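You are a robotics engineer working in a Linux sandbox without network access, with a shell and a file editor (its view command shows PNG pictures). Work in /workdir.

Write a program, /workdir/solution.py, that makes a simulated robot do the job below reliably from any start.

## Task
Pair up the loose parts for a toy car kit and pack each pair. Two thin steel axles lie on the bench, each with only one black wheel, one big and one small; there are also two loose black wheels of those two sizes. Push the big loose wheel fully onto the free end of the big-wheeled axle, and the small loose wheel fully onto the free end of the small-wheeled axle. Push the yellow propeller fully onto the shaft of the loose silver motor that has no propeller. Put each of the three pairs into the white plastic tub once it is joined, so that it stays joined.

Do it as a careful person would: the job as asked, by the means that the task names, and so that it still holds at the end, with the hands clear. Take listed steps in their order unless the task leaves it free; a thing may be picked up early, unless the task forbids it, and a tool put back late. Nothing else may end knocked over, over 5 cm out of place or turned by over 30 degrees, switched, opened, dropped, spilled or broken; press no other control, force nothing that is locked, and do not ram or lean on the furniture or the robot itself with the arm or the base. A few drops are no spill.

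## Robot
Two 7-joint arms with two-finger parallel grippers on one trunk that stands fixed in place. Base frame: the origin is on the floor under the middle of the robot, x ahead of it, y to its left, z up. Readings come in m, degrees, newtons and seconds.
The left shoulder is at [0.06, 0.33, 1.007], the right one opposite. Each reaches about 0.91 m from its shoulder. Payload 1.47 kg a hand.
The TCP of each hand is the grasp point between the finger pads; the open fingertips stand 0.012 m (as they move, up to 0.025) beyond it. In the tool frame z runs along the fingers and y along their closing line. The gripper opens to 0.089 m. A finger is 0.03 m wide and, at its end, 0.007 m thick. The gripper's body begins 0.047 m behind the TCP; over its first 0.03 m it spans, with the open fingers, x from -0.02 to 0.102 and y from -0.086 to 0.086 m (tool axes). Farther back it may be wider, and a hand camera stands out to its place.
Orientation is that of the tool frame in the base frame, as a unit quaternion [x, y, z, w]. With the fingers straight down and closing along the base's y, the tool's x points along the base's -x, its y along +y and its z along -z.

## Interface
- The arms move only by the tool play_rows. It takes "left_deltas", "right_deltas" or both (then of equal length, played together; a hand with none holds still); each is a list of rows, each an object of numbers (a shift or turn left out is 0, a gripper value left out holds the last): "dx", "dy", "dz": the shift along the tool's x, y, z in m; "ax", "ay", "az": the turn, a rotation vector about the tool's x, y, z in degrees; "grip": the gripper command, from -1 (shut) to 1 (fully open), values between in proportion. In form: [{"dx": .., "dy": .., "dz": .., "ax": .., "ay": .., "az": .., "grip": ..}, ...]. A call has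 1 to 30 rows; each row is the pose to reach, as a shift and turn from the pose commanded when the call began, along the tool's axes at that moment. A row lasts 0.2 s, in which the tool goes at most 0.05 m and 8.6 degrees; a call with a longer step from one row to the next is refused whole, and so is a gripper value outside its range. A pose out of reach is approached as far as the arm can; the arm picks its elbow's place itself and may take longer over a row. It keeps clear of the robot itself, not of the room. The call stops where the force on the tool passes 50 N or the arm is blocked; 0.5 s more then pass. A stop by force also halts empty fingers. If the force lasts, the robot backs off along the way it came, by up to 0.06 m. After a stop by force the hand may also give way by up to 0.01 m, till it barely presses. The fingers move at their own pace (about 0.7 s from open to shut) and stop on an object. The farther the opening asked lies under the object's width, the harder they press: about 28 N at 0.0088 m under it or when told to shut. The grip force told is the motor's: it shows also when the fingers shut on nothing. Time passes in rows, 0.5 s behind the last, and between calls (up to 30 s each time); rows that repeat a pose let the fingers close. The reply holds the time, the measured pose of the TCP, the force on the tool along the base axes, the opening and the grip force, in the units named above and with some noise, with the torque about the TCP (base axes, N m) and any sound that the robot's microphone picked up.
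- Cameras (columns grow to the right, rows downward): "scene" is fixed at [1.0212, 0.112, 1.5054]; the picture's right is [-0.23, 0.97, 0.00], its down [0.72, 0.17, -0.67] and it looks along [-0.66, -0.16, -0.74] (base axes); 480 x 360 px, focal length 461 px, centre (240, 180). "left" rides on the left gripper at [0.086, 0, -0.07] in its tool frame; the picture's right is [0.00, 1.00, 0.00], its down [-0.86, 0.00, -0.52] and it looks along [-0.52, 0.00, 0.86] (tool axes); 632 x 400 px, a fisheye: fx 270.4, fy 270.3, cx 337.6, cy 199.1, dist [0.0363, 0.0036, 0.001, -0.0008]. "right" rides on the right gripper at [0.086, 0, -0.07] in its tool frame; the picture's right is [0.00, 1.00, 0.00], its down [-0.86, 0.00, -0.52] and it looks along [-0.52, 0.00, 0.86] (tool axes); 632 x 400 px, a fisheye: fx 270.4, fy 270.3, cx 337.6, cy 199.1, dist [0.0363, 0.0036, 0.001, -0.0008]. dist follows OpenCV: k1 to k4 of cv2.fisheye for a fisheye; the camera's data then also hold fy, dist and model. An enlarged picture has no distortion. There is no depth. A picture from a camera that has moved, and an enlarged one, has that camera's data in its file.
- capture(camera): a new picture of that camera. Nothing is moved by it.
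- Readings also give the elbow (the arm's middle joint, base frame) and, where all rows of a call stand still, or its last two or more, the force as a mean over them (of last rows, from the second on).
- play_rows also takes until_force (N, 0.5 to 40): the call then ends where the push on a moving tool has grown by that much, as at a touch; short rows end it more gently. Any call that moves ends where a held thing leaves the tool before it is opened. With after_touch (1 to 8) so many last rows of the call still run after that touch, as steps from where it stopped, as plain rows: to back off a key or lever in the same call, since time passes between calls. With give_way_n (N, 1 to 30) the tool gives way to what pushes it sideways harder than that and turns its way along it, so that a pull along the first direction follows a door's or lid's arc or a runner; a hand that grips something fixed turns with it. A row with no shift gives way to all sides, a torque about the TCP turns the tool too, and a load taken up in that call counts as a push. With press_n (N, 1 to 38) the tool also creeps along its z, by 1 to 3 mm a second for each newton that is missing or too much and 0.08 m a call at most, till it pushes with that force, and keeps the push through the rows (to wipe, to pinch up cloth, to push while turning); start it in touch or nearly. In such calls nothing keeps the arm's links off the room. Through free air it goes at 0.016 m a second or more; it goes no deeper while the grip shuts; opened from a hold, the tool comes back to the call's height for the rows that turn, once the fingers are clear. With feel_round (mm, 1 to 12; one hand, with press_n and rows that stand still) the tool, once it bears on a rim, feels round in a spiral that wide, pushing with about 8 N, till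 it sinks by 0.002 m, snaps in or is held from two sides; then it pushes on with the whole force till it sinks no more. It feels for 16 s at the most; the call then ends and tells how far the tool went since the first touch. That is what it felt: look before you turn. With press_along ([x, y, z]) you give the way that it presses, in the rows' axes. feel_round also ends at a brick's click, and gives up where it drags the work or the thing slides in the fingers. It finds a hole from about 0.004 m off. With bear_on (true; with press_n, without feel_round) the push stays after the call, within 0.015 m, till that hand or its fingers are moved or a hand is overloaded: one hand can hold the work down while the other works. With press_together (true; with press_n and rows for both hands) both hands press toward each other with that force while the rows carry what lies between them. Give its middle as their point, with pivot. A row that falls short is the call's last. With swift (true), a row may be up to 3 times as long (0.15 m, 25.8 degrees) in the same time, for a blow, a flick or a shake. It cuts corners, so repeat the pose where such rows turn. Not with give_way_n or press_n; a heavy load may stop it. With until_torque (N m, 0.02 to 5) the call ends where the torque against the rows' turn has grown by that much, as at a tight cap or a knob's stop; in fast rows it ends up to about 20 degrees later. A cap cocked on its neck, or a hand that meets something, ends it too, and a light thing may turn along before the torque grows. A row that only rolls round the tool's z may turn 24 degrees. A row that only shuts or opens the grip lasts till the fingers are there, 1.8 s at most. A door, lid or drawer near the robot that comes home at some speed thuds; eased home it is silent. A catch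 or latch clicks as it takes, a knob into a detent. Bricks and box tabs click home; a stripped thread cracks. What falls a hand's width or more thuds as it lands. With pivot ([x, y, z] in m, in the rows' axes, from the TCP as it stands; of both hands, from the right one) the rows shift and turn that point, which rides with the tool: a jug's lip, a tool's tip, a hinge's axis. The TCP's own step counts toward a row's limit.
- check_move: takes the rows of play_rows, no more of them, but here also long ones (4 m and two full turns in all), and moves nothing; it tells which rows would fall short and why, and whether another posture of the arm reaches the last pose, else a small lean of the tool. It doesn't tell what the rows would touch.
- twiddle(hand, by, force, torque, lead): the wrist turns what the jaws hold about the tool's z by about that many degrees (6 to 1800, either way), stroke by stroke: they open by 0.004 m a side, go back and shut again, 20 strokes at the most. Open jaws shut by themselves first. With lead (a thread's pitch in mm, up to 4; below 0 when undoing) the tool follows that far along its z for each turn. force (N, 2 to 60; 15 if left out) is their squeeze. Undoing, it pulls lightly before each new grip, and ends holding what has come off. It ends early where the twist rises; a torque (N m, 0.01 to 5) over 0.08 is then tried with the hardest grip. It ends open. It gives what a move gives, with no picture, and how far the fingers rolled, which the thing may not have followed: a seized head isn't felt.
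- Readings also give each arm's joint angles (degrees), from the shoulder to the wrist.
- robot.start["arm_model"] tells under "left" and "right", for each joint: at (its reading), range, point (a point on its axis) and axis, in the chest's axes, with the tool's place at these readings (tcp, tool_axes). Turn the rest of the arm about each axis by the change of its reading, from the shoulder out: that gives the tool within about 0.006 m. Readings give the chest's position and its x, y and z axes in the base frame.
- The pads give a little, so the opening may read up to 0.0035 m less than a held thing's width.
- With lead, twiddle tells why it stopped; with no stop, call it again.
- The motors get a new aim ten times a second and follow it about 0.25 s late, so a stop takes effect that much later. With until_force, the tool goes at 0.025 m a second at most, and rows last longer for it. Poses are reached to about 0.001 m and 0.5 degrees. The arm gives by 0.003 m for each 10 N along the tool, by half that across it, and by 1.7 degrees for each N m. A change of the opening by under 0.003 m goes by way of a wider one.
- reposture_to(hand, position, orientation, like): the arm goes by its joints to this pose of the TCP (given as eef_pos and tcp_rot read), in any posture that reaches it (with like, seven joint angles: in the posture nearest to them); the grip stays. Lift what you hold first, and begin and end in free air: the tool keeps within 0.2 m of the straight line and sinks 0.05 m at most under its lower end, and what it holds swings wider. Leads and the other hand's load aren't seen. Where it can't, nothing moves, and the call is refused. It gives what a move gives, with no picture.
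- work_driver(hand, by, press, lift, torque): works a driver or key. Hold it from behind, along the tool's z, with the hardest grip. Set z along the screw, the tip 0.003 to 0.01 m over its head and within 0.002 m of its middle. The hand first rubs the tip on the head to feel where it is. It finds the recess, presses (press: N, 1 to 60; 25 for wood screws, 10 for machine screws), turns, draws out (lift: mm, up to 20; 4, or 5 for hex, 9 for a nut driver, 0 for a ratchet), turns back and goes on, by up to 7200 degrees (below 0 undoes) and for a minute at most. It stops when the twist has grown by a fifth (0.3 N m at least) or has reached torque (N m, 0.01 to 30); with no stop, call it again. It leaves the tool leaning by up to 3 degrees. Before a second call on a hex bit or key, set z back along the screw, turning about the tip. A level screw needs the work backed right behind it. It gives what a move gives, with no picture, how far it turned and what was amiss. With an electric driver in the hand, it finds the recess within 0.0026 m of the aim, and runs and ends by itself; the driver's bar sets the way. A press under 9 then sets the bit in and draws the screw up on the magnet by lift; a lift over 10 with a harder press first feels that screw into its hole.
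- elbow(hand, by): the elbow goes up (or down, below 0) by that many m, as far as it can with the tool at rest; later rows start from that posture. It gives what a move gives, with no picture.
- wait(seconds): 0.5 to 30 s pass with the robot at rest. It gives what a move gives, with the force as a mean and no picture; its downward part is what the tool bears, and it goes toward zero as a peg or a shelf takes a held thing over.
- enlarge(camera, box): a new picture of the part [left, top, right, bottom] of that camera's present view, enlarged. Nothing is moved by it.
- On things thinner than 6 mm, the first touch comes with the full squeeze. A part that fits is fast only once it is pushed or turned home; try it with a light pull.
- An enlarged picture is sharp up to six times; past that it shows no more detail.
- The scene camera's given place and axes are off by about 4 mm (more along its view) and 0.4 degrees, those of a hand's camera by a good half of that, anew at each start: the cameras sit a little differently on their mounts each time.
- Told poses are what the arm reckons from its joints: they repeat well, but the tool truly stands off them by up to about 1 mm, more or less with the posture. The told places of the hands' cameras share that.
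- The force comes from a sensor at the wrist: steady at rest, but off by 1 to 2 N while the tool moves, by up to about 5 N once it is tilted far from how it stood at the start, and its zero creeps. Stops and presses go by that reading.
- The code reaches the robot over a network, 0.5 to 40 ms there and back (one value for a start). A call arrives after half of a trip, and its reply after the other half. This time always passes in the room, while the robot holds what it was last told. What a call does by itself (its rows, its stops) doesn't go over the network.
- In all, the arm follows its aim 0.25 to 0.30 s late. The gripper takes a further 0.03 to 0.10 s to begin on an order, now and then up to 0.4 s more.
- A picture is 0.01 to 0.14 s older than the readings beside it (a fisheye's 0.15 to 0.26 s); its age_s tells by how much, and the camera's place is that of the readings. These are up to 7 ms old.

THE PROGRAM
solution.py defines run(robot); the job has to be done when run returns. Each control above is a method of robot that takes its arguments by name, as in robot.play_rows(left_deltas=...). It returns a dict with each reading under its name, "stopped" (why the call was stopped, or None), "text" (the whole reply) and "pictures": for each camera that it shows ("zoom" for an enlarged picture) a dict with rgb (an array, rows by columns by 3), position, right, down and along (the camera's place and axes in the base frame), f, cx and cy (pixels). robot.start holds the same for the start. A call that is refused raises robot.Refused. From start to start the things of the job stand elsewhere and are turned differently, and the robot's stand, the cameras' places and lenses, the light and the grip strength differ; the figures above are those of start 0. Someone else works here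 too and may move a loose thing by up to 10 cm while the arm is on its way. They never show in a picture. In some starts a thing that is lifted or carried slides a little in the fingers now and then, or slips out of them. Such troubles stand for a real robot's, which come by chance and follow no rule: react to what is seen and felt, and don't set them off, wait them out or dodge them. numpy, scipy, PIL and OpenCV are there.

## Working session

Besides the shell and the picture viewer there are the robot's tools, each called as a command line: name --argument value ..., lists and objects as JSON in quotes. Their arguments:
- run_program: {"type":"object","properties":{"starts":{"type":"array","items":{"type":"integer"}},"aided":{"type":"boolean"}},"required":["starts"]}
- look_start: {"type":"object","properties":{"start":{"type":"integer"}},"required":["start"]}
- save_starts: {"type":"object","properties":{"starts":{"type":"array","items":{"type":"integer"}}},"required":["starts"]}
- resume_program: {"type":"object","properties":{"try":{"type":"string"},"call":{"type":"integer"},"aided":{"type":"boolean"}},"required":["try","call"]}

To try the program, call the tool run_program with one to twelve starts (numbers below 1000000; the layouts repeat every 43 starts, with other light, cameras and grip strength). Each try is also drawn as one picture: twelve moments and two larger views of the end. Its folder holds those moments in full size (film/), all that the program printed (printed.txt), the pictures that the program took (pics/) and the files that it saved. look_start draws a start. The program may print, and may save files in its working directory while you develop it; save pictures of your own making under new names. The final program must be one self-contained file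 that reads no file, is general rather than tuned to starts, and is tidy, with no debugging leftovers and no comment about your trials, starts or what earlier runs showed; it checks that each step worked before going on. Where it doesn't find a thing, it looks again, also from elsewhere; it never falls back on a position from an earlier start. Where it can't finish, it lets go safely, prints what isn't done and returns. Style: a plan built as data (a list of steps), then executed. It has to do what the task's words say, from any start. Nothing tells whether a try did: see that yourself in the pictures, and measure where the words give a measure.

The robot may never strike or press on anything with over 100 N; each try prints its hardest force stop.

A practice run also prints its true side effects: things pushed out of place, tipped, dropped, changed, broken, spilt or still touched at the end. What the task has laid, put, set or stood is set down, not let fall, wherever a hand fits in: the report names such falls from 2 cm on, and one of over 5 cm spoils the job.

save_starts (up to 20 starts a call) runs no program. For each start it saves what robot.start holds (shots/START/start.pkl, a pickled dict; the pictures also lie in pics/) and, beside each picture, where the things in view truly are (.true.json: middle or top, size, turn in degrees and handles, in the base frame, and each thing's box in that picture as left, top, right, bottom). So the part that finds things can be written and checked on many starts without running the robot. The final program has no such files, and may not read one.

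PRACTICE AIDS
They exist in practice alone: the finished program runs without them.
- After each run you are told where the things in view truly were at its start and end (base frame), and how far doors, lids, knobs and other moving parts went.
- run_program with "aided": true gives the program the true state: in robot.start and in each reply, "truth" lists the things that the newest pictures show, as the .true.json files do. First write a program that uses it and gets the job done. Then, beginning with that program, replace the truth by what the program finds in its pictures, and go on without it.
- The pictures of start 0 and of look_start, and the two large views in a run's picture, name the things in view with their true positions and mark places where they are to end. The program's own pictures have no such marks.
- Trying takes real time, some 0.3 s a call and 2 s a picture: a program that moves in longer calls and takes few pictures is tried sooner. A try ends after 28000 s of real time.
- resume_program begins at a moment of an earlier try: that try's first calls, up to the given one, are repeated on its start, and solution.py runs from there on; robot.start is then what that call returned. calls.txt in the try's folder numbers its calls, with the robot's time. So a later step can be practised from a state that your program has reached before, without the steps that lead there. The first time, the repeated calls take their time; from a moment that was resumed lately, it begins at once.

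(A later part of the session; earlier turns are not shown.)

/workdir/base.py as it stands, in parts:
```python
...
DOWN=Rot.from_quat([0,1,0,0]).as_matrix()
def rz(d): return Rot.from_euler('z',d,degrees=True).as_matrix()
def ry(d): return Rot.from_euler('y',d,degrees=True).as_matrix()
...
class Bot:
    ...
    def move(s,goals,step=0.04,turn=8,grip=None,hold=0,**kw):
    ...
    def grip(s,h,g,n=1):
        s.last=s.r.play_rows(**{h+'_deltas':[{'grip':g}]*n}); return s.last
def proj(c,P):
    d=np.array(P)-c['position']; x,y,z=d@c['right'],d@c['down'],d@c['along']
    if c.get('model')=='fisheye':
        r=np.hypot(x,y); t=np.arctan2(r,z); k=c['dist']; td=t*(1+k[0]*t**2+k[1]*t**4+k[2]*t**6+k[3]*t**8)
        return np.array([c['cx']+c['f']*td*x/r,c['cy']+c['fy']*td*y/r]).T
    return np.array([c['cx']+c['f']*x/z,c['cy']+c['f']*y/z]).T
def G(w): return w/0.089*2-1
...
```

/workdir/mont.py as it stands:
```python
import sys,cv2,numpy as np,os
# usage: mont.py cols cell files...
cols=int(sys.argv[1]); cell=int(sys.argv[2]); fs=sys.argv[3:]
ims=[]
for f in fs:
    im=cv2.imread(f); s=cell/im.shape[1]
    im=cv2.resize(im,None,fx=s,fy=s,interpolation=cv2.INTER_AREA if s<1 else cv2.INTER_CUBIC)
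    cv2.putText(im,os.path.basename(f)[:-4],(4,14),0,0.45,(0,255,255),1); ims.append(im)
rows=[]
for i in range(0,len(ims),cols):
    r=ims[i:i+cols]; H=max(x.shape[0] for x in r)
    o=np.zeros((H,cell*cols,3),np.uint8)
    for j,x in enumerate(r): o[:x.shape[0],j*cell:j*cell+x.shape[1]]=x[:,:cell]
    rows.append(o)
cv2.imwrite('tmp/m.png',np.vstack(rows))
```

run_program --starts '[1,2,4,6,7,8,9,10]' --aided true

```text
start 1: the program ran to its end; ended at 77 s after 82 calls; force stops 0; side effects: propeller tipped; motor is still touched; propeller is still touched; picture: runs/010_start1/film.png
truly, at the start (base frame, m): big wheel set middle [0.598, 0.1, 0.798], turned -90.0 degrees; tub for flat batteries middle [0.583, -0.255, 0.815], turned -126.0 degrees; small wheel set middle [0.647, -0.1, 0.794], turned -90.0 degrees; can motor middle [0.637, 0.22, 0.794], turned -90.0 degrees; big pull-off wheel middle [0.54, -0.02, 0.785], turned -90.0 degrees; small pull-off wheel middle [0.54, 0.2, 0.785], turned -90.0 degrees
truly, at the end (base frame, m): big wheel set middle [0.521, 0.33, 0.798], turned 90.0 degrees; tub for flat batteries middle [0.583, -0.255, 0.815], turned -126.0 degrees; small wheel set middle [0.647, -0.1, 0.794], turned -90.0 degrees; can motor middle [0.55, 0.078, 0.896], turned 4.0 degrees; yellow propeller middle [0.551, -0.056, 0.962], turned -145.0 degrees; small pull-off wheel middle [0.54, 0.2, 0.785], turned -90.0 degrees; big pull-off wheel middle [0.53, -0.02, 0.785], turned -90.0 degrees; red switch rocker middle [0.79, 0.085, 0.793], turned to -12.0 degrees (shut -12.0, open 12.0); red rocker switch middle [0.792, 0.085, 0.787], turned -75.0 degrees; battery test key middle [0.86, 0.06, 0.811], slid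 to -0.0 (shut 0.0, open 0.003); tester needle middle [0.867, -0.001, 0.807], turned to 0.0 degrees (shut 0.0, open 80.0); kitchen scale tare button middle [0.779, -0.29, 0.799], slid to -0.0 (shut 0.0, open 0.002); battery tester middle [0.88, 0.02, 0.795], turned -90.0 degrees; kitchen scale middle [0.865, -0.235, 0.789], turned -90.0 degrees; fan car middle [0.824, 0.367, 0.82], turned -139.0 degrees; pink car propeller middle [0.86, 0.341, 0.831], turned to -0.0 degrees (shut 0.0, open 360.0)
truly, parts that move: kitchen scale tare button slides from 0 (shut) to 2 (open) mm: -0 at the start, -0 to -0 on the way, -0 at the end; pink car propeller turns from 0 (shut) to 360 (open) degrees: -0 at the start, -0 to -0 on the way, -0 at the end; front car wheels turns from 0 (shut) to 360 (open) degrees: -0.1 at the start, -0.1 to -0.1 on the way, -0.1 at the end; rear car wheels turns from 0 (shut) to 360 (open) degrees: -0.1 at the start, -0.1 to -0.1 on the way, -0.1 at the end; battery test key slides from 0 (shut) to 3 (open) mm: -0 at the start, -0 to -0 on the way, -0 at the end; red switch rocker turns from -12 (shut) to 12 (open) degrees: -12 at the start, -12 to -12 on the way, -12 at the end; tester needle turns from 0 (shut) to 80 (open) degrees: 0 at the start, 0 to 0 on the way, 0 at the end; wired switch rocker turns from -12 (shut) to 12 (open) degrees: -12 at the start, -12 to -12 on the way, -12 at the end

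start 2: the program ran to its end; ended at 77 s after 82 calls; force stops 0; side effects: motor is still touched; picture: runs/010_start2/film.png
truly, at the start (base frame, m): big wheel set middle [0.598, 0.15, 0.798], turned -90.0 degrees; tub for flat batteries middle [0.606, -0.212, 0.815], turned 156.0 degrees; small wheel set middle [0.647, -0.05, 0.794], turned -90.0 degrees; can motor middle [0.637, 0.27, 0.794], turned -90.0 degrees; big pull-off wheel middle [0.54, 0.03, 0.785], turned -90.0 degrees; small pull-off wheel middle [0.54, 0.25, 0.785], turned -90.0 degrees
truly, at the end (base frame, m): big wheel set middle [0.519, 0.38, 0.798], turned 90.0 degrees; tub for flat batteries middle [0.606, -0.212, 0.815], turned 156.0 degrees; small wheel set middle [0.647, -0.05, 0.794], turned -90.0 degrees; can motor middle [0.58, 0.212, 0.901], turned 36.0 degrees; small pull-off wheel middle [0.54, 0.25, 0.785], turned -90.0 degrees; big pull-off wheel middle [0.53, 0.029, 0.785], turned -90.0 degrees; yellow propeller middle [0.699, 0.056, 0.785], turned -113.0 degrees; red switch rocker middle [0.79, 0.135, 0.793], turned to -12.0 degrees (shut -12.0, open 12.0); red rocker switch middle [0.792, 0.135, 0.787], turned -75.0 degrees; battery test key middle [0.86, 0.11, 0.811], slid to -0.0 (shut 0.0, open 0.003); fan car middle [0.824, 0.417, 0.82], turned -139.0 degrees; front car wheels middle [0.804, 0.437, 0.794], turned to -0.1 degrees (shut 0.0, open 360.0); battery clip middle [0.803, 0.449, 0.806], turned -139.0 degrees; rear car wheels middle [0.834, 0.41, 0.798], turned to -0.1 degrees (shut 0.0, open 360.0); pink car propeller middle [0.86, 0.391, 0.831], turned to -0.0 degrees (shut 0.0, open 360.0); battery tester middle [0.88, 0.07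, 0.795], turned -90.0 degrees
truly, parts that move: pink car propeller turns from 0 (shut) to 360 (open) degrees: -0 at the start, -0 to -0 on the way, -0 at the end; rear car wheels turns from 0 (shut) to 360 (open) degrees: -0.1 at the start, -0.1 to -0.1 on the way, -0.1 at the end; front car wheels turns from 0 (shut) to 360 (open) degrees: -0.1 at the start, -0.1 to -0.1 on the way, -0.1 at the end; kitchen scale tare button slides from 0 (shut) to 2 (open) mm: -0 at the start, -0 to -0 on the way, -0 at the end; red switch rocker turns from -12 (shut) to 12 (open) degrees: -12 at the start, -12 to -12 on the way, -12 at the end; battery test key slides from 0 (shut) to 3 (open) mm: -0 at the start, -0 to -0 on the way, -0 at the end; tester needle turns from 0 (shut) to 80 (open) degrees: 0 at the start, 0 to 0 on the way, 0 at the end; glue gun trigger turns from 0 (shut) to 26 (open) degrees: -0 at the start, -0 to -0 on the way, -0 at the end

start 4: the program ran to its end; ended at 77 s after 82 calls; force stops 0; side effects: motor is still touched; picture: runs/010_start4/film.png
truly, at the start (base frame, m): big wheel set middle [0.598, 0.1, 0.798], turned -90.0 degrees; tub for flat batteries middle [0.542, -0.256, 0.815], turned -19.0 degrees; small wheel set middle [0.647, -0.1, 0.794], turned -90.0 degrees; can motor middle [0.637, 0.22, 0.794], turned -90.0 degrees; small pull-off wheel middle [0.54, 0.2, 0.785], turned -90.0 degrees; big pull-off wheel middle [0.54, -0.02, 0.785], turned -90.0 degrees
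truly, at the end (base frame, m): big wheel set middle [0.522, 0.33, 0.798], turned 90.0 degrees; tub for flat batteries middle [0.542, -0.256, 0.815], turned -19.0 degrees; small wheel set middle [0.647, -0.1, 0.794], turned -90.0 degrees; can motor middle [0.55, 0.077, 0.896], turned 4.0 degrees; small pull-off wheel middle [0.54, 0.2, 0.785], turned -90.0 degrees; big pull-off wheel middle [0.53, -0.02, 0.785], turned -90.0 degrees; yellow propeller middle [0.685, -0.007, 0.785], turned -112.0 degrees; red switch rocker middle [0.79, 0.085, 0.793], turned to -12.0 degrees (shut -12.0, open 12.0); red rocker switch middle [0.792, 0.085, 0.787], turned -75.0 degrees; battery test key middle [0.86, 0.06, 0.811], slid to -0.0 (shut 0.0, open 0.003); tester needle middle [0.867, -0.001, 0.807], turned to 0.0 degrees (shut 0.0, open 80.0); battery tester middle [0.88, 0.02, 0.795], turned -90.0 degrees; kitchen scale middle [0.865, -0.235, 0.789], turned -90.0 degrees; fan car middle [0.824, 0.367, 0.82], turned -139.0 degrees; pink car propeller middle [0.86, 0.341, 0.831], turned to -0.0 degrees (shut 0.0, open 360.0); front car wheels middle [0.804, 0.387, 0.794], turned to -0.1 degrees (shut 0.0, open 360.0)
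truly, parts that move: pink car propeller turns from 0 (shut) to 360 (open) degrees: -0 at the start, -0 to -0 on the way, -0 at the end; front car wheels turns from 0 (shut) to 360 (open) degrees: -0.1 at the start, -0.1 to -0.1 on the way, -0.1 at the end; rear car wheels turns from 0 (shut) to 360 (open) degrees: -0.1 at the start, -0.1 to -0.1 on the way, -0.1 at the end; kitchen scale tare button slides from 0 (shut) to 2 (open) mm: -0 at the start, -0 to -0 on the way, -0 at the end; red switch rocker turns from -12 (shut) to 12 (open) degrees: -12 at the start, -12 to -12 on the way, -12 at the end; battery test key slides from 0 (shut) to 3 (open) mm: -0 at the start, -0 to -0 on the way, -0 at the end; wired switch rocker turns from -12 (shut) to 12 (open) degrees: -12 at the start, -12 to -12 on the way, -12 at the end; tester needle turns from 0 (shut) to 80 (open) degrees: 0 at the start, 0 to 0 on the way, 0 at the end

start 6: the program ran to its end; ended at 77 s after 82 calls; force stops 0; side effects: motor is still touched; picture: runs/010_start6/film.png
truly, at the start (base frame, m): big wheel set middle [0.548, 0.1, 0.798], turned -90.0 degrees; tub for flat batteries middle [0.605, -0.296, 0.815], turned 111.0 degrees; small wheel set middle [0.597, -0.1, 0.794], turned -90.0 degrees; can motor middle [0.587, 0.22, 0.794], turned -90.0 degrees; small pull-off wheel middle [0.49, 0.2, 0.785], turned -90.0 degrees; big pull-off wheel middle [0.49, -0.02, 0.785], turned -90.0 degrees
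truly, at the end (base frame, m): big wheel set middle [0.47, 0.33, 0.798], turned 90.0 degrees; tub for flat batteries middle [0.605, -0.296, 0.815], turned 111.0 degrees; small wheel set middle [0.597, -0.1, 0.794], turned -90.0 degrees; can motor middle [0.548, 0.078, 0.897], turned 4.0 degrees; small pull-off wheel middle [0.49, 0.2, 0.785], turned -90.0 degrees; yellow propeller middle [0.639, 0.004, 0.785], turned -120.0 degrees; big pull-off wheel middle [0.48, -0.02, 0.785], turned -90.0 degrees; red switch rocker middle [0.74, 0.085, 0.793], turned to -12.0 degrees (shut -12.0, open 12.0); red rocker switch middle [0.742, 0.085, 0.787], turned -75.0 degrees; battery test key middle [0.81, 0.06, 0.811], slid to -0.0 (shut 0.0, open 0.003); tester needle middle [0.817, -0.001, 0.807], turned to 0.0 degrees (shut 0.0, open 80.0); battery tester middle [0.83, 0.02, 0.795], turned -90.0 degrees; kitchen scale tare button middle [0.729, -0.29, 0.799], slid to -0.0 (shut 0.0, open 0.002); kitchen scale middle [0.815, -0.235, 0.789], turned -90.0 degrees; pink car propeller middle [0.81, 0.341, 0.831], turned to -0.0 degrees (shut 0.0, open 360.0); fan car middle [0.774, 0.367, 0.82], turned -139.0 degrees
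truly, parts that move: kitchen scale tare button slides from 0 (shut) to 2 (open) mm: -0 at the start, -0 to -0 on the way, -0 at the end; pink car propeller turns from 0 (shut) to 360 (open) degrees: -0 at the start, -0 to -0 on the way, -0 at the end; battery test key slides from 0 (shut) to 3 (open) mm: -0 at the start, -0 to -0 on the way, -0 at the end; rear car wheels turns from 0 (shut) to 360 (open) degrees: -0.1 at the start, -0.1 to -0.1 on the way, -0.1 at the end; front car wheels turns from 0 (shut) to 360 (open) degrees: -0.1 at the start, -0.1 to -0.1 on the way, -0.1 at the end; red switch rocker turns from -12 (shut) to 12 (open) degrees: -12 at the start, -12 to -12 on the way, -12 at the end; tester needle turns from 0 (shut) to 80 (open) degrees: 0 at the start, 0 to 0 on the way, 0 at the end
STOP stopped in row 3 (right hand): the held thing left the tool; the commanded pose is now the measured one

start 7: the program ran to its end; ended at 77 s after 82 calls; force stops 0; side effects: motor is still touched; picture: runs/010_start7/film.png
truly, at the start (base frame, m): big wheel set middle [0.598, 0.05, 0.798], turned -90.0 degrees; tub for flat batteries middle [0.563, -0.247, 0.815], turned -173.0 degrees; small wheel set middle [0.647, -0.15, 0.794], turned -90.0 degrees; can motor middle [0.637, 0.17, 0.794], turned -90.0 degrees; small pull-off wheel middle [0.54, 0.15, 0.785], turned -90.0 degrees; big pull-off wheel middle [0.54, -0.07, 0.785], turned -90.0 degrees
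truly, at the end (base frame, m): big wheel set middle [0.52, 0.28, 0.798], turned 90.0 degrees; tub for flat batteries middle [0.563, -0.247, 0.815], turned -173.0 degrees; small wheel set middle [0.647, -0.15, 0.794], turned -90.0 degrees; can motor middle [0.549, 0.079, 0.897], turned 4.0 degrees; small pull-off wheel middle [0.54, 0.15, 0.785], turned -90.0 degrees; big pull-off wheel middle [0.53, -0.071, 0.785], turned -90.0 degrees; yellow propeller middle [0.688, -0.049, 0.785], turned -119.0 degrees; red switch rocker middle [0.79, 0.035, 0.793], turned to -12.0 degrees (shut -12.0, open 12.0); red rocker switch middle [0.792, 0.035, 0.787], turned -75.0 degrees; battery test key middle [0.86, 0.01, 0.811], slid to -0.0 (shut 0.0, open 0.003); battery tester middle [0.88, -0.03, 0.795], turned -90.0 degrees; front car wheels middle [0.804, 0.337, 0.794], turned to -0.1 degrees (shut 0.0, open 360.0); fan car middle [0.824, 0.317, 0.82], turned -139.0 degrees; rear car wheels middle [0.834, 0.31, 0.798], turned to -0.1 degrees (shut 0.0, open 360.0); battery clip middle [0.803, 0.349, 0.806], turned -139.0 degrees; pink car propeller middle [0.86, 0.291, 0.831], turned to -0.0 degrees (shut 0.0, open 360.0)
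truly, parts that move: kitchen scale tare button slides from 0 (shut) to 2 (open) mm: -0 at the start, -0 to -0 on the way, -0 at the end; front car wheels turns from 0 (shut) to 360 (open) degrees: -0.1 at the start, -0.1 to -0.1 on the way, -0.1 at the end; pink car propeller turns from 0 (shut) to 360 (open) degrees: -0 at the start, -0 to -0 on the way, -0 at the end; red switch rocker turns from -12 (shut) to 12 (open) degrees: -12 at the start, -12 to -12 on the way, -12 at the end; rear car wheels turns from 0 (shut) to 360 (open) degrees: -0.1 at the start, -0.1 to -0.1 on the way, -0.1 at the end; battery test key slides from 0 (shut) to 3 (open) mm: -0 at the start, -0 to -0 on the way, -0 at the end; tester needle turns from 0 (shut) to 80 (open) degrees: 0 at the start, 0 to 0 on the way, 0 at the end; wired switch rocker turns from -12 (shut) to 12 (open) degrees: -12 at the start, -12 to -12 on the way, -12 at the end

start 8: the program ran to its end; ended at 78 s after 82 calls; force stops 0; side effects: motor is still touched; picture: runs/010_start8/film.png
truly, at the start (base frame, m): big wheel set middle [0.598, 0.05, 0.798], turned -90.0 degrees; tub for flat batteries middle [0.58, -0.316, 0.815], turned 42.0 degrees; small wheel set middle [0.647, -0.15, 0.794], turned -90.0 degrees; can motor middle [0.637, 0.17, 0.794], turned -90.0 degrees; small pull-off wheel middle [0.54, 0.15, 0.785], turned -90.0 degrees; big pull-off wheel middle [0.54, -0.07, 0.785], turned -90.0 degrees
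truly, at the end (base frame, m): big wheel set middle [0.52, 0.279, 0.798], turned 90.0 degrees; tub for flat batteries middle [0.58, -0.316, 0.815], turned 42.0 degrees; small wheel set middle [0.647, -0.15, 0.794], turned -90.0 degrees; can motor middle [0.549, 0.078, 0.897], turned 4.0 degrees; small pull-off wheel middle [0.54, 0.15, 0.785], turned -90.0 degrees; big pull-off wheel middle [0.53, -0.07, 0.785], turned -90.0 degrees; yellow propeller middle [0.678, -0.05, 0.785], turned -102.0 degrees; red switch rocker middle [0.79, 0.035, 0.793], turned to -12.0 degrees (shut -12.0, open 12.0); red rocker switch middle [0.792, 0.035, 0.787], turned -75.0 degrees; battery test key middle [0.86, 0.01, 0.811], slid to -0.0 (shut 0.0, open 0.003); battery tester middle [0.88, -0.03, 0.795], turned -90.0 degrees; front car wheels middle [0.804, 0.337, 0.794], turned to -0.1 degrees (shut 0.0, open 360.0); fan car middle [0.824, 0.317, 0.82], turned -139.0 degrees; rear car wheels middle [0.834, 0.31, 0.798], turned to -0.1 degrees (shut 0.0, open 360.0); battery clip middle [0.803, 0.349, 0.806], turned -139.0 degrees; pink car propeller middle [0.86, 0.291, 0.831], turned to -0.0 degrees (shut 0.0, open 360.0)
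truly, parts that move: kitchen scale tare button slides from 0 (shut) to 2 (open) mm: -0 at the start, -0 to -0 on the way, -0 at the end; front car wheels turns from 0 (shut) to 360 (open) degrees: -0.1 at the start, -0.1 to -0.1 on the way, -0.1 at the end; pink car propeller turns from 0 (shut) to 360 (open) degrees: -0 at the start, -0 to -0 on the way, -0 at the end; rear car wheels turns from 0 (shut) to 360 (open) degrees: -0.1 at the start, -0.1 to -0.1 on the way, -0.1 at the end; battery test key slides from 0 (shut) to 3 (open) mm: -0 at the start, -0 to -0 on the way, -0 at the end; red switch rocker turns from -12 (shut) to 12 (open) degrees: -12 at the start, -12 to -12 on the way, -12 at the end; wired switch rocker turns from -12 (shut) to 12 (open) degrees: -12 at the start, -12 to -12 on the way, -12 at the end; tester needle turns from 0 (shut) to 80 (open) degrees: 0 at the start, 0 to 0 on the way, 0 at the end
STOP stopped in row 2 (right hand): the held thing left the tool; the commanded pose is now the measured one

start 9: the program ran to its end; ended at 75 s after 82 calls; force stops 0; side effects: motor is still touched; picture: runs/010_start9/film.png
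truly, at the start (base frame, m): big wheel set middle [0.598, 0.05, 0.798], turned -90.0 degrees; tub for flat batteries middle [0.624, -0.261, 0.815], turned -121.0 degrees; small wheel set middle [0.647, -0.15, 0.794], turned -90.0 degrees; can motor middle [0.637, 0.17, 0.794], turned -90.0 degrees; small pull-off wheel middle [0.54, 0.15, 0.785], turned -90.0 degrees; big pull-off wheel middle [0.54, -0.07, 0.785], turned -90.0 degrees; yellow propeller middle [0.682, -0.045, 0.785], turned -90.0 degrees
truly, at the end (base frame, m): big wheel set middle [0.521, 0.281, 0.798], turned 90.0 degrees; tub for flat batteries middle [0.624, -0.261, 0.815], turned -121.0 degrees; small wheel set middle [0.647, -0.15, 0.794], turned -90.0 degrees; can motor middle [0.551, 0.077, 0.897], turned 5.0 degrees; small pull-off wheel middle [0.54, 0.15, 0.785], turned -90.0 degrees; big pull-off wheel middle [0.53, -0.07, 0.785], turned -90.0 degrees; yellow propeller middle [0.684, -0.049, 0.785], turned -110.0 degrees; red switch rocker middle [0.79, 0.035, 0.793], turned to -12.0 degrees (shut -12.0, open 12.0); red rocker switch middle [0.792, 0.035, 0.787], turned -75.0 degrees; battery test key middle [0.86, 0.01, 0.811], slid to -0.0 (shut 0.0, open 0.003); battery tester middle [0.88, -0.03, 0.795], turned -90.0 degrees; front car wheels middle [0.804, 0.337, 0.794], turned to -0.1 degrees (shut 0.0, open 360.0); fan car middle [0.824, 0.317, 0.82], turned -139.0 degrees; rear car wheels middle [0.834, 0.31, 0.798], turned to -0.1 degrees (shut 0.0, open 360.0); battery clip middle [0.803, 0.349, 0.806], turned -139.0 degrees; pink car propeller middle [0.86, 0.291, 0.831], turned to -0.0 degrees (shut 0.0, open 360.0)
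truly, parts that move: kitchen scale tare button slides from 0 (shut) to 2 (open) mm: -0 at the start, -0 to -0 on the way, -0 at the end; front car wheels turns from 0 (shut) to 360 (open) degrees: -0.1 at the start, -0.1 to -0.1 on the way, -0.1 at the end; pink car propeller turns from 0 (shut) to 360 (open) degrees: -0 at the start, -0 to -0 on the way, -0 at the end; rear car wheels turns from 0 (shut) to 360 (open) degrees: -0.1 at the start, -0.1 to -0.1 on the way, -0.1 at the end; red switch rocker turns from -12 (shut) to 12 (open) degrees: -12 at the start, -12 to -12 on the way, -12 at the end; battery test key slides from 0 (shut) to 3 (open) mm: -0 at the start, -0 to -0 on the way, -0 at the end; wired switch rocker turns from -12 (shut) to 12 (open) degrees: -12 at the start, -12 to -12 on the way, -12 at the end; tester needle turns from 0 (shut) to 80 (open) degrees: 0 at the start, 0 to 0 on the way, 0 at the end
STOP stopped in row 3 (right hand): the held thing left the tool; the commanded pose is now the measured one

start 10: the program ran to its end; ended at 75 s after 82 calls; force stops 0; side effects: propeller tipped; motor is still touched; propeller is still touched; picture: runs/010_start10/film.png
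truly, at the start (base frame, m): big wheel set middle [0.548, 0.05, 0.798], turned -90.0 degrees; tub for flat batteries middle [0.611, -0.305, 0.815], turned 99.0 degrees; small wheel set middle [0.597, -0.15, 0.794], turned -90.0 degrees; can motor middle [0.587, 0.17, 0.794], turned -90.0 degrees; small pull-off wheel middle [0.49, 0.15, 0.785], turned -90.0 degrees; big pull-off wheel middle [0.49, -0.07, 0.785], turned -90.0 degrees
truly, at the end (base frame, m): big wheel set middle [0.472, 0.279, 0.798], turned 90.0 degrees; tub for flat batteries middle [0.611, -0.305, 0.815], turned 99.0 degrees; small wheel set middle [0.597, -0.15, 0.794], turned -90.0 degrees; can motor middle [0.55, 0.076, 0.894], turned 4.0 degrees; yellow propeller middle [0.555, -0.056, 0.994], turned -149.0 degrees; small pull-off wheel middle [0.49, 0.15, 0.785], turned -90.0 degrees; big pull-off wheel middle [0.48, -0.07, 0.785], turned -90.0 degrees; red switch rocker middle [0.74, 0.035, 0.793], turned to -12.0 degrees (shut -12.0, open 12.0); red rocker switch middle [0.742, 0.035, 0.787], turned -75.0 degrees; battery test key middle [0.81, 0.01, 0.811], slid to -0.0 (shut 0.0, open 0.003); battery tester middle [0.83, -0.03, 0.795], turned -90.0 degrees; fan car middle [0.774, 0.317, 0.82], turned -139.0 degrees; pink car propeller middle [0.81, 0.291, 0.831], turned to -0.0 degrees (shut 0.0, open 360.0); rear car wheels middle [0.784, 0.31, 0.798], turned to -0.1 degrees (shut 0.0, open 360.0); front car wheels middle [0.754, 0.337, 0.794], turned to -0.1 degrees (shut 0.0, open 360.0); battery clip middle [0.753, 0.349, 0.806], turned -139.0 degrees
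truly, parts that move: kitchen scale tare button slides from 0 (shut) to 2 (open) mm: -0 at the start, -0 to -0 on the way, -0 at the end; pink car propeller turns from 0 (shut) to 360 (open) degrees: -0 at the start, -0 to -0 on the way, -0 at the end; front car wheels turns from 0 (shut) to 360 (open) degrees: -0.1 at the start, -0.1 to -0.1 on the way, -0.1 at the end; rear car wheels turns from 0 (shut) to 360 (open) degrees: -0.1 at the start, -0.1 to -0.1 on the way, -0.1 at the end; red switch rocker turns from -12 (shut) to 12 (open) degrees: -12 at the start, -12 to -12 on the way, -12 at the end; battery test key slides from 0 (shut) to 3 (open) mm: -0 at the start, -0 to -0 on the way, -0 at the end; tester needle turns from 0 (shut) to 80 (open) degrees: 0 at the start, 0 to 0 on the way, 0 at the end; wired switch rocker turns from -12 (shut) to 12 (open) degrees: -12 at the start, -12 to -12 on the way, -12 at the end
```

```bash
cd /workdir; for d in runs/01[0-7]*; do echo $d; cut -c1-230 $d/log.txt; done
```

```text
runs/010_start1
moved big wheel set [0. 0. 0.] 0.0
grasp 7.7 big wheel [-28.9  -0.4  12.3] -90.0 90 0.0355 28.0  
lift 9.5 big wheel [-29.8   0.1  12.4] -90.0 90 0.0355 28.2  
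moved big pull-off wheel [0. 0. 0.] 0
grasp 26.9 big pull- [-0.1 -0.2 20.4] -90.0 0 0.036 28.5  
lift 28.7 big pull- [ 0.1 -0.1 20.2] -90.0 0 0.036 28.2  
join 33.6 big wheel [-29.6   0.7  12.7] -180.0 55 0.0355 27.7 big pull- [-0.1  0.1 19.6] -90.0 55 0.036 27.5  
join 35.0 big wheel [-29.5   0.6  12.6] -180.0 55 0.0355 28.0 big pull- [ 0.1  0.7 20.1] -90.0 55 0.036 27.8  
back 39.3 big wheel [-29.2   0.2  12.3] 90.0 90 0.0355 28.0 big pull- [-0.5 -0.1 20.2] -90.0 0 0.036 27.8  
moved can motor [0. 0. 0.] 0.0
grasp 52.5 can motor [-4.5 -0.2 14.4] -90.0 90 0.0272 27.5  
lift 54.3 can motor [-4.8 -0.2 14.3] -90.0 90 0.0272 28.1  
moved yellow propeller [0. 0. 0.] 0.0
grasp 68.2 yellow pr [-12.5  -2.9  16.3] -91.0 1 0.0621 28.1  
lift 69.6 yellow pr [-12.6  -3.4  15.7] -91.0 1 0.0621 27.7  
join 74.8 can motor [-4.4 -0.5 14.7] 4.0 55 0.0272 28.1 yellow pr [-12.1  -2.3  16.5] -145.0 54 0.0621 27.3  
join 76.1 can motor [-4.4 -0.5 14.7] 4.0 55 0.0272 27.8 yellow pr [-12.5  -2.8  16.3] -145.0 54 0.0621 28.1  
runs/010_start10
moved big wheel set [0. 0. 0.] 0.0
grasp 8.4 big wheel [-29.6  -0.6  13.1] -90.0 90 0.0357 28.1  
lift 10.2 big wheel [-29.7  -1.1  12.3] -90.0 90 0.0357 28.1  
moved big pull-off wheel [0. 0. 0.] 0
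grasp 27.8 big pull- [ 0.2 -0.2 20.2] -90.0 0 0.0361 27.7  
lift 29.6 big pull- [ 0.5 -0.2 20.2] -90.0 0 0.0361 27.7  
join 34.5 big wheel [-29.6  -0.   13.4] 180.0 55 0.0357 27.6 big pull- [ 0.6 -0.  19.9] -91.0 55 0.0361 27.5  
join 35.7 big wheel [-29.5  -0.   13.4] 180.0 55 0.0357 27.7 big pull- [-0.1 -0.2 20.6] -91.0 55 0.0361 27.9  
back 39.8 big wheel [-28.9   0.8  10.4] 90.0 91 0.0357 27.9 big pull- [ 0.   0.  19.9] -90.0 0 0.0361 27.7  
moved can motor [0. 0. 0.] 0.0
grasp 53.2 can motor [-5.   1.1 15.6] -90.0 90 0.0271 28.4  
lift 55.0 can motor [-5.3  0.3 15.8] -90.0 90 0.0271 27.3  
moved yellow propeller [0. 0. 0.] 0.0
grasp 65.7 yellow pr [-11.7  -2.7  16.9] -90.0 1 0.0621 28.3  
lift 67.5 yellow pr [-11.8  -2.5  16.9] -90.0 1 0.0621 28.3  
join 72.7 can motor [-4.2 -0.3 18.9] 4.0 55 0.0271 28.0 yellow pr [-11.9  -3.2  16.8] -146.0 56 0.0621 27.8  
join 74.0 can motor [-5.  -0.3 18.2] 4.0 55 0.0271 27.6 yellow pr [-11.2  -3.4  16.9] -146.0 56 0.0621 28.3  
runs/010_start2
moved big wheel set [0. 0. 0.] 0.0
grasp 7.8 big wheel [-29.1   0.2  12.9] -90.0 90 0.0356 24.7  
lift 9.5 big wheel [-30.2   0.3  12.6] -90.0 90 0.0356 25.0  
moved big pull-off wheel [0. 0. 0.] 0
grasp 27.2 big pull- [ 0.6  1.2 20.5] -90.0 0 0.036 24.5  
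lift 28.9 big pull- [ 0.4  1.1 20.8] -90.0 0 0.036 24.4  
join 33.7 big wheel [-29.5  -0.6  12.2] -179.0 55 0.0356 24.7 big pull- [ 0.   1.  19.5] -90.0 55 0.036 24.4  
join 35.0 big wheel [-29.3  -0.6  12.1] -179.0 55 0.0356 24.3 big pull- [ 0.3  1.  19.3] -90.0 55 0.036 25.0  
back 39.2 big wheel [-30.2  -0.3  12.2] 90.0 90 0.0356 24.6 big pull- [ 0.9  0.5 20.9] -90.0 0 0.036 25.3  
moved can motor [ 4.2 57.7  0. ] 195.0
grasp 56.3 can motor [-6.8  0.2 14.5] 106.0 90 0.0276 24.8  
lift 58.0 can motor [-6.5  0.7 14.6] 106.0 90 0.0276 25.1  
moved yellow propeller [0. 0. 0.] 0.0
grasp 68.3 yellow pr [32.3 -2.  24.7] -113.0 11 0.0 18.3  
lift 69.9 yellow pr [ 35.6  -1.7 105.3] -113.0 0 0.0 17.9  
join 74.5 can motor [-7.   0.5 13.6] 36.0 102 0.0272 24.8 yellow pr [153.1  77.9 182.5] -113.0 0 0.0 17.8  
join 75.7 can motor [-6.8  0.5 14.3] 36.0 102 0.0272 25.2 yellow pr [153.5  78.  162.4] -113.0 0 0.0 18.4  
runs/010_start4
moved big wheel set [0. 0. 0.] 0.0
grasp 8.0 big wheel [-28.4  -0.2  12.3] -90.0 90 0.0356 28.3  
lift 9.8 big wheel [-29.5  -0.8  12.7] -90.0 90 0.0356 27.6  
moved big pull-off wheel [0. 0. 0.] 0
grasp 27.6 big pull- [-0.  -0.5 20. ] -90.0 0 0.036 27.9  
lift 29.3 big pull- [ 0.  -0.3 20. ] -90.0 0 0.036 28.0  
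join 34.1 big wheel [-28.3  -0.2  11.2] 180.0 56 0.0356 27.8 big pull- [ 0.2 -0.  20.1] -90.0 55 0.036 27.4  
join 35.4 big wheel [-29.4  -0.2  10.8] 180.0 56 0.0356 27.7 big pull- [-0.  -0.6 20.1] -90.0 55 0.036 27.8  
back 39.6 big wheel [-28.3  -0.2   9.1] 90.0 91 0.0356 28.2 big pull- [-0.9 -0.5 20.2] -90.0 0 0.036 27.4  
moved can motor [0. 0. 0.] 0.0
grasp 53.1 can motor [-5.2  0.5 14.5] -90.0 90 0.0272 28.2  
lift 54.9 can motor [-5.8  0.5 15.1] -90.0 90 0.0272 27.5  
moved yellow propeller [0. 0. 0.] 0.0
grasp 67.2 yellow pr [-17.    5.9  25.2] -112.0 8 0.0 23.1 stopped in row 2 (right hand): the held thing left the tool; the commanded pose is now the measured one 
lift 68.6 yellow pr [-17.3   7.   84.6] -112.0 0 0.0 23.0  
join 74.0 can motor [-5.9  0.7 14.9] 4.0 55 0.0272 28.1 yellow pr [117.9 112.5  98.6] -112.0 0 0.0 22.9  
join 75.4 can motor [-5.9  0.7 15. ] 4.0 55 0.0272 27.7 yellow pr [117.7 112.5  77.7] -112.0 0 0.0 22.3  
runs/010_start6
moved big wheel set [0. 0. 0.] 0.0
grasp 8.2 big wheel [-29.5  -0.   12.9] -90.0 90 0.0357 28.2  
lift 10.0 big wheel [-28.7  -0.1  12.8] -90.0 90 0.0357 27.7  
moved big pull-off wheel [0. 0. 0.] 0
grasp 28.1 big pull- [-0.  -0.2 20.3] -90.0 0 0.036 27.2  
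lift 30.0 big pull- [-0.1 -0.3 20.5] -90.0 0 0.036 28.2  
join 35.0 big wheel [-28.5   0.2   9.4] 180.0 56 0.0357 27.7 big pull- [-0.3 -0.1 20.3] -90.0 55 0.036 27.6  
join 36.3 big wheel [-29.3   0.3   9.9] 180.0 56 0.0357 27.1 big pull- [ 0.3 -0.1 20.8] -90.0 55 0.036 27.5  
back 40.6 big wheel [-29.4  -0.2  10.4] 90.0 91 0.0357 28.3 big pull- [-0.1 -0.4 21.1] -90.0 0 0.036 27.2  
moved can motor [0. 0. 0.] 0.0
grasp 54.5 can motor [-4.4  0.6 14.5] -90.0 90 0.0273 28.6  
lift 56.4 can motor [-4.7 -0.6 14.8] -90.0 90 0.0273 27.7  
moved yellow propeller [0. 0. 0.] 0.0
grasp 67.7 yellow pr [-12.6   8.4  26.2] -106.0 12 0.0304 25.6  
lift 68.8 yellow pr [-5.9  2.1 34.8] -120.0 0 0.0 20.7 stopped in row 3 (right hand): the held thing left the tool; the commanded pose is now the measured one 
join 74.1 can motor [-5.2 -0.4 14.9] 4.0 55 0.0273 27.7 yellow pr [ 73.9 130.7 121.9] -120.0 0 0.0 20.5  
join 75.5 can motor [-5.1 -0.4 14.8] 4.0 55 0.0273 28.2 yellow pr [ 73.8 131.  101.4] -120.0 0 0.0 20.9  
runs/010_start7
moved big wheel set [0. 0. 0.] 0.0
grasp 7.9 big wheel [-28.6  -0.1  12.8] -90.0 90 0.0356 27.4  
lift 9.7 big wheel [-29.2  -0.1  13.2] -90.0 90 0.0356 28.0  
moved big pull-off wheel [0. 0. 0.] 0
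grasp 27.8 big pull- [ 0.7  0.7 19.9] -90.0 0 0.0359 28.3  
lift 29.6 big pull- [ 0.8  0.4 20.6] -90.0 1 0.0359 27.8  
join 34.3 big wheel [-28.9   0.1  12.8] -180.0 55 0.0356 27.7 big pull- [-0.   1.  20.3] -90.0 54 0.0359 27.8  
join 35.5 big wheel [-29.1   0.1  12.8] -180.0 55 0.0356 27.9 big pull- [ 0.4  1.2 19.4] -90.0 54 0.0359 28.0  
back 39.7 big wheel [-29.3  -0.1  12.8] 90.0 90 0.0356 27.4 big pull- [ 0.5  0.9 20.3] -90.0 1 0.0359 27.9  
moved can motor [0. 0. 0.] 0.0
grasp 53.2 can motor [-4.5  0.3 14.7] -90.0 90 0.0273 27.9  
lift 55.0 can motor [-4.9  0.3 15.3] -90.0 90 0.0273 28.0  
moved yellow propeller [0. 0. 0.] 0.0
grasp 66.3 yellow pr [-13.1   1.2  30.4] -119.0 1 0.0 22.0 stopped in row 2 (right hand): the held thing left the tool; the commanded pose is now the measured one 
lift 68.3 yellow pr [-13.2   0.9 130. ] -119.0 0 0.0 22.6  
join 74.3 can motor [-4.4  0.2 15. ] 4.0 55 0.0273 27.8 yellow pr [116.7 174.1  87.5] -119.0 0 0.0 22.8  
join 75.6 can motor [-5.1  0.1 15.5] 4.0 55 0.0273 28.3 yellow pr [117.  174.   67.5] -119.0 0 0.0 23.0  
runs/010_start8
moved big wheel set [0. 0. 0.] 0.0
grasp 8.2 big wheel [-28.8  -0.3  13.1] -90.0 90 0.0356 28.3  
lift 10.0 big wheel [-29.4  -0.1  13.3] -90.0 90 0.0356 27.9  
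moved big pull-off wheel [0. 0. 0.] 0
grasp 27.9 big pull- [ 0.3 -0.2 20.1] -90.0 0 0.0359 28.0  
lift 29.7 big pull- [ 0.4  0.  20.5] -90.0 0 0.0359 28.0  
join 34.6 big wheel [-30.1   0.3  12.9] -180.0 55 0.0356 27.9 big pull- [ 0.3 -0.4 20.5] -90.0 55 0.0359 27.7  
join 36.0 big wheel [-30.2   0.3  13. ] -180.0 55 0.0356 27.9 big pull- [-0.4 -0.3 19.9] -90.0 55 0.0359 28.2  
back 40.3 big wheel [-29.7   0.5  12.8] 90.0 90 0.0356 27.9 big pull- [-0.2 -0.2 21. ] -90.0 0 0.0359 27.6  
moved can motor [0. 0. 0.] 0.0
grasp 54.0 can motor [-4.7  0.5 14.7] -90.0 90 0.0273 27.8  
lift 55.8 can motor [-5.3  0.4 15.1] -90.0 90 0.0273 28.0  
moved yellow propeller [0. 0. 0.] 0.0
grasp 67.9 yellow pr [-15.4  -1.   27.9] -103.0 0 0.0 21.7  
lift 68.9 yellow pr [-17.   -1.1  31.9] -103.0 0 0.0 20.3 stopped in row 2 (right hand): the held thing left the tool; the commanded pose is now the measured one 
join 74.2 can motor [-4.4  0.1 15.3] 4.0 55 0.0273 28.3 yellow pr [112.1 161.9  78. ] -102.0 0 0.0 20.1  
join 75.6 can motor [-4.4  0.1 15.3] 4.0 55 0.0273 28.3 yellow pr [112.2 162.4  57.9] -102.0 0 0.0 20.2  
runs/010_start9
moved big wheel set [0. 0. 0.] 0.0
grasp 7.8 big wheel [-28.7   0.8  12.7] -90.0 90 0.0356 28.0  
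lift 9.6 big wheel [-29.1   0.2  12.5] -90.0 90 0.0356 27.8  
moved big pull-off wheel [0. 0. 0.] 0
grasp 27.4 big pull- [ 0.3 -0.4 20.6] -90.0 0 0.036 27.5  
lift 29.2 big pull- [ 0.2 -0.  20.1] -90.0 0 0.036 27.7  
join 34.2 big wheel [-28.2  -0.2  12.8] -180.0 55 0.0356 27.7 big pull- [-0.   0.2 20.7] -90.0 55 0.036 28.2  
join 35.5 big wheel [-28.1  -0.2  12.7] -180.0 55 0.0356 28.3 big pull- [ 0.1  0.2 20.1] -90.0 55 0.036 28.2  
back 39.8 big wheel [-28.5   0.   13.7] 90.0 90 0.0356 28.0 big pull- [ 0.7  0.1 20.7] -90.0 0 0.036 28.1  
moved can motor [0. 0. 0.] 0.0
grasp 53.2 can motor [-4.9 -0.4 15.1] -90.0 90 0.0271 27.9  
lift 55.1 can motor [-4.8 -0.5 15.5] -90.0 90 0.0271 27.5  
moved yellow propeller [0. 0. 0.] 0.0
grasp 66.0 yellow pr [-4.7 -0.5 29.4] -110.0 0 0.0096 3.9  
lift 67.1 yellow pr [-3.2 -0.1 40.1] -110.0 0 0.0 23.2 stopped in row 3 (right hand): the held thing left the tool; the commanded pose is now the measured one 
join 72.4 can motor [-5.9  0.1 15.2] 5.0 54 0.0271 27.5 yellow pr [116.8 165.5  81.9] -110.0 0 0.0 22.8  
join 73.8 can motor [-5.9  0.2 15.1] 5.0 54 0.0271 28.0 yellow pr [116.5 166.1  62.5] -110.0 0 0.0 23.2  
```

```bash
cd /workdir; cat base.py > solution.py; cat >> solution.py <<'E'
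import pickle
def run(robot):
    b=Bot(robot); A=np.array; U=lambda z:A([0,0,z]); data=[]
    def shot(tag,h,P,half):
        r=robot.capture(camera=h); c=r['pictures'][h]
        u,v=proj(c,P); u=np.clip(u,half,632-half); v=np.clip(v,half,400-half)
        z=robot.enlarge(camera=h,box=[int(u-half),int(v-half),int(u+half),int(v+half)])['pictures']['zoom']
        data.append(dict(tag=tag,hand=h,wide=c,zoom=z,read={k:v for k,v in b.last.items() if k!='pictures'}))
    def view(tag,h,P,yaw,pitch,dist,half):
        R=rz(yaw)@DOWN@ry(pitch); P=A(P)
        p=P-R@(A([.086,0,-.07])+dist*A([-.42,0,.907]))
        b.move({h:(p,R)},hold=3); shot(tag,h,P,half)
    PP=[.63,0,.785]
    for yaw,pitch in[(0,25),(-10,0),(-50,-30),(-90,25),(-90,-30),(-130,0),(-150,-30),(-190,20),(-220,-30)]:
        view('prop','right',PP,yaw,pitch,.19 if pitch<0 else .17,70)
    for yaw,pitch in[(-180,-30),(-120,25),(-60,0)]: view('bw','right',[.49,-.02,.785],yaw,pitch,.18,55)
    for yaw,pitch in[(-30,-30),(-90,25),(-90,-30),(-150,-20)]: view('ss','right',[.597,-.1,.794],yaw,pitch,.23 if pitch<0 else .17,66)
    b.move({'right':(A([.6,-.15,1]),rz(-150)@DOWN)})
    for yaw,pitch in[(-160,25),(-160,0),(-70,0),(-100,-20)]: view('tub','right',[.605,-.296,.82],yaw,pitch,.24,100)
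    b.move({'right':(A([.45,-.35,1]),rz(-100)@DOWN)})
    for yaw,pitch in[(20,-25),(90,25),(90,-30),(160,-20)]: view('motor','left',[.587,.22,.794],yaw,pitch,.18,60)
    for yaw,pitch in[(160,-25),(90,25),(90,-30),(30,0)]: view('bs','left',[.548,.1,.798],yaw,pitch,.18,66)
    for yaw,pitch in[(40,-30),(90,25),(150,0)]: view('sw','left',[.49,.2,.785],yaw,pitch,.18,55)
    for h in('left','right'):
        sg=1 if h=='left' else -1
        b.move({h:(A([.52,.05,.88]),rz(sg*90)@DOWN)},hold=2)
        for w in(.089,.06,.03,.01):
            b.grip(h,G(w),3); shot('fingers',h,A([.52,.05,.87]),170 if w>.07 else 120)
        b.move({h:(A([.45,.35*sg,1]),rz(sg*90)@DOWN)})
    pickle.dump(data,open('data.pkl','wb'))
E
```

```text
(no output)
```

run_program --starts '[6]' --aided true

```text
start 6: the program ran to its end; ended at 112 s after 123 calls; force stops 0; side effects: none; picture: runs/011_start6/film.png
truly, at the start (base frame, m): big wheel set middle [0.548, 0.1, 0.798], turned -90.0 degrees; tub for flat batteries middle [0.605, -0.296, 0.815], turned 111.0 degrees; small wheel set middle [0.597, -0.1, 0.794], turned -90.0 degrees; can motor middle [0.587, 0.22, 0.794], turned -90.0 degrees; small pull-off wheel middle [0.49, 0.2, 0.785], turned -90.0 degrees; big pull-off wheel middle [0.49, -0.02, 0.785], turned -90.0 degrees
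truly, at the end (base frame, m): big wheel set middle [0.548, 0.1, 0.798], turned -90.0 degrees; tub for flat batteries middle [0.605, -0.296, 0.815], turned 111.0 degrees; small wheel set middle [0.597, -0.1, 0.794], turned -90.0 degrees; can motor middle [0.587, 0.22, 0.794], turned -90.0 degrees; small pull-off wheel middle [0.49, 0.2, 0.785], turned -90.0 degrees; front car wheels middle [0.754, 0.387, 0.794], turned to -0.1 degrees (shut 0.0, open 360.0); fan car middle [0.774, 0.367, 0.82], turned -139.0 degrees; rear car wheels middle [0.784, 0.36, 0.798], turned to -0.1 degrees (shut 0.0, open 360.0); pink car propeller middle [0.81, 0.341, 0.831], turned to -0.0 degrees (shut 0.0, open 360.0); wired rocker switch middle [0.777, 0.468, 0.787], turned -151.0 degrees; kitchen scale tare button middle [0.729, -0.29, 0.799], slid to -0.0 (shut 0.0, open 0.002); big pull-off wheel middle [0.49, -0.02, 0.785], turned -90.0 degrees; red switch rocker middle [0.74, 0.085, 0.793], turned to -12.0 degrees (shut -12.0, open 12.0); red rocker switch middle [0.742, 0.085, 0.787], turned -75.0 degrees; yellow propeller middle [0.632, 0.005, 0.785], turned -90.0 degrees
truly, parts that move: battery test key slides from 0 (shut) to 3 (open) mm: -0 at the start, -0 to -0 on the way, -0 at the end; kitchen scale tare button slides from 0 (shut) to 2 (open) mm: -0 at the start, -0 to -0 on the way, -0 at the end; pink car propeller turns from 0 (shut) to 360 (open) degrees: -0 at the start, -0 to -0 on the way, -0 at the end; red switch rocker turns from -12 (shut) to 12 (open) degrees: -12 at the start, -12 to -12 on the way, -12 at the end; tester needle turns from 0 (shut) to 80 (open) degrees: 0 at the start, 0 to 0 on the way, 0 at the end; vice screw bar turns from 0 (shut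) to 200 (open) degrees: 0 at the start, 0 to 0 on the way, 0 at the end; vice jaw slides from 0 (shut) to 80 (open) mm: 0 at the start, 0 to 0 on the way, 0 at the end; front car wheels turns from 0 (shut) to 360 (open) degrees: -0.1 at the start, -0.1 to -0.1 on the way, -0.1 at the end
```

```bash
cd /workdir; python3 mont.py 8 240 runs/011_start6/pics/*zoom.png
```

```text
(no output)
```

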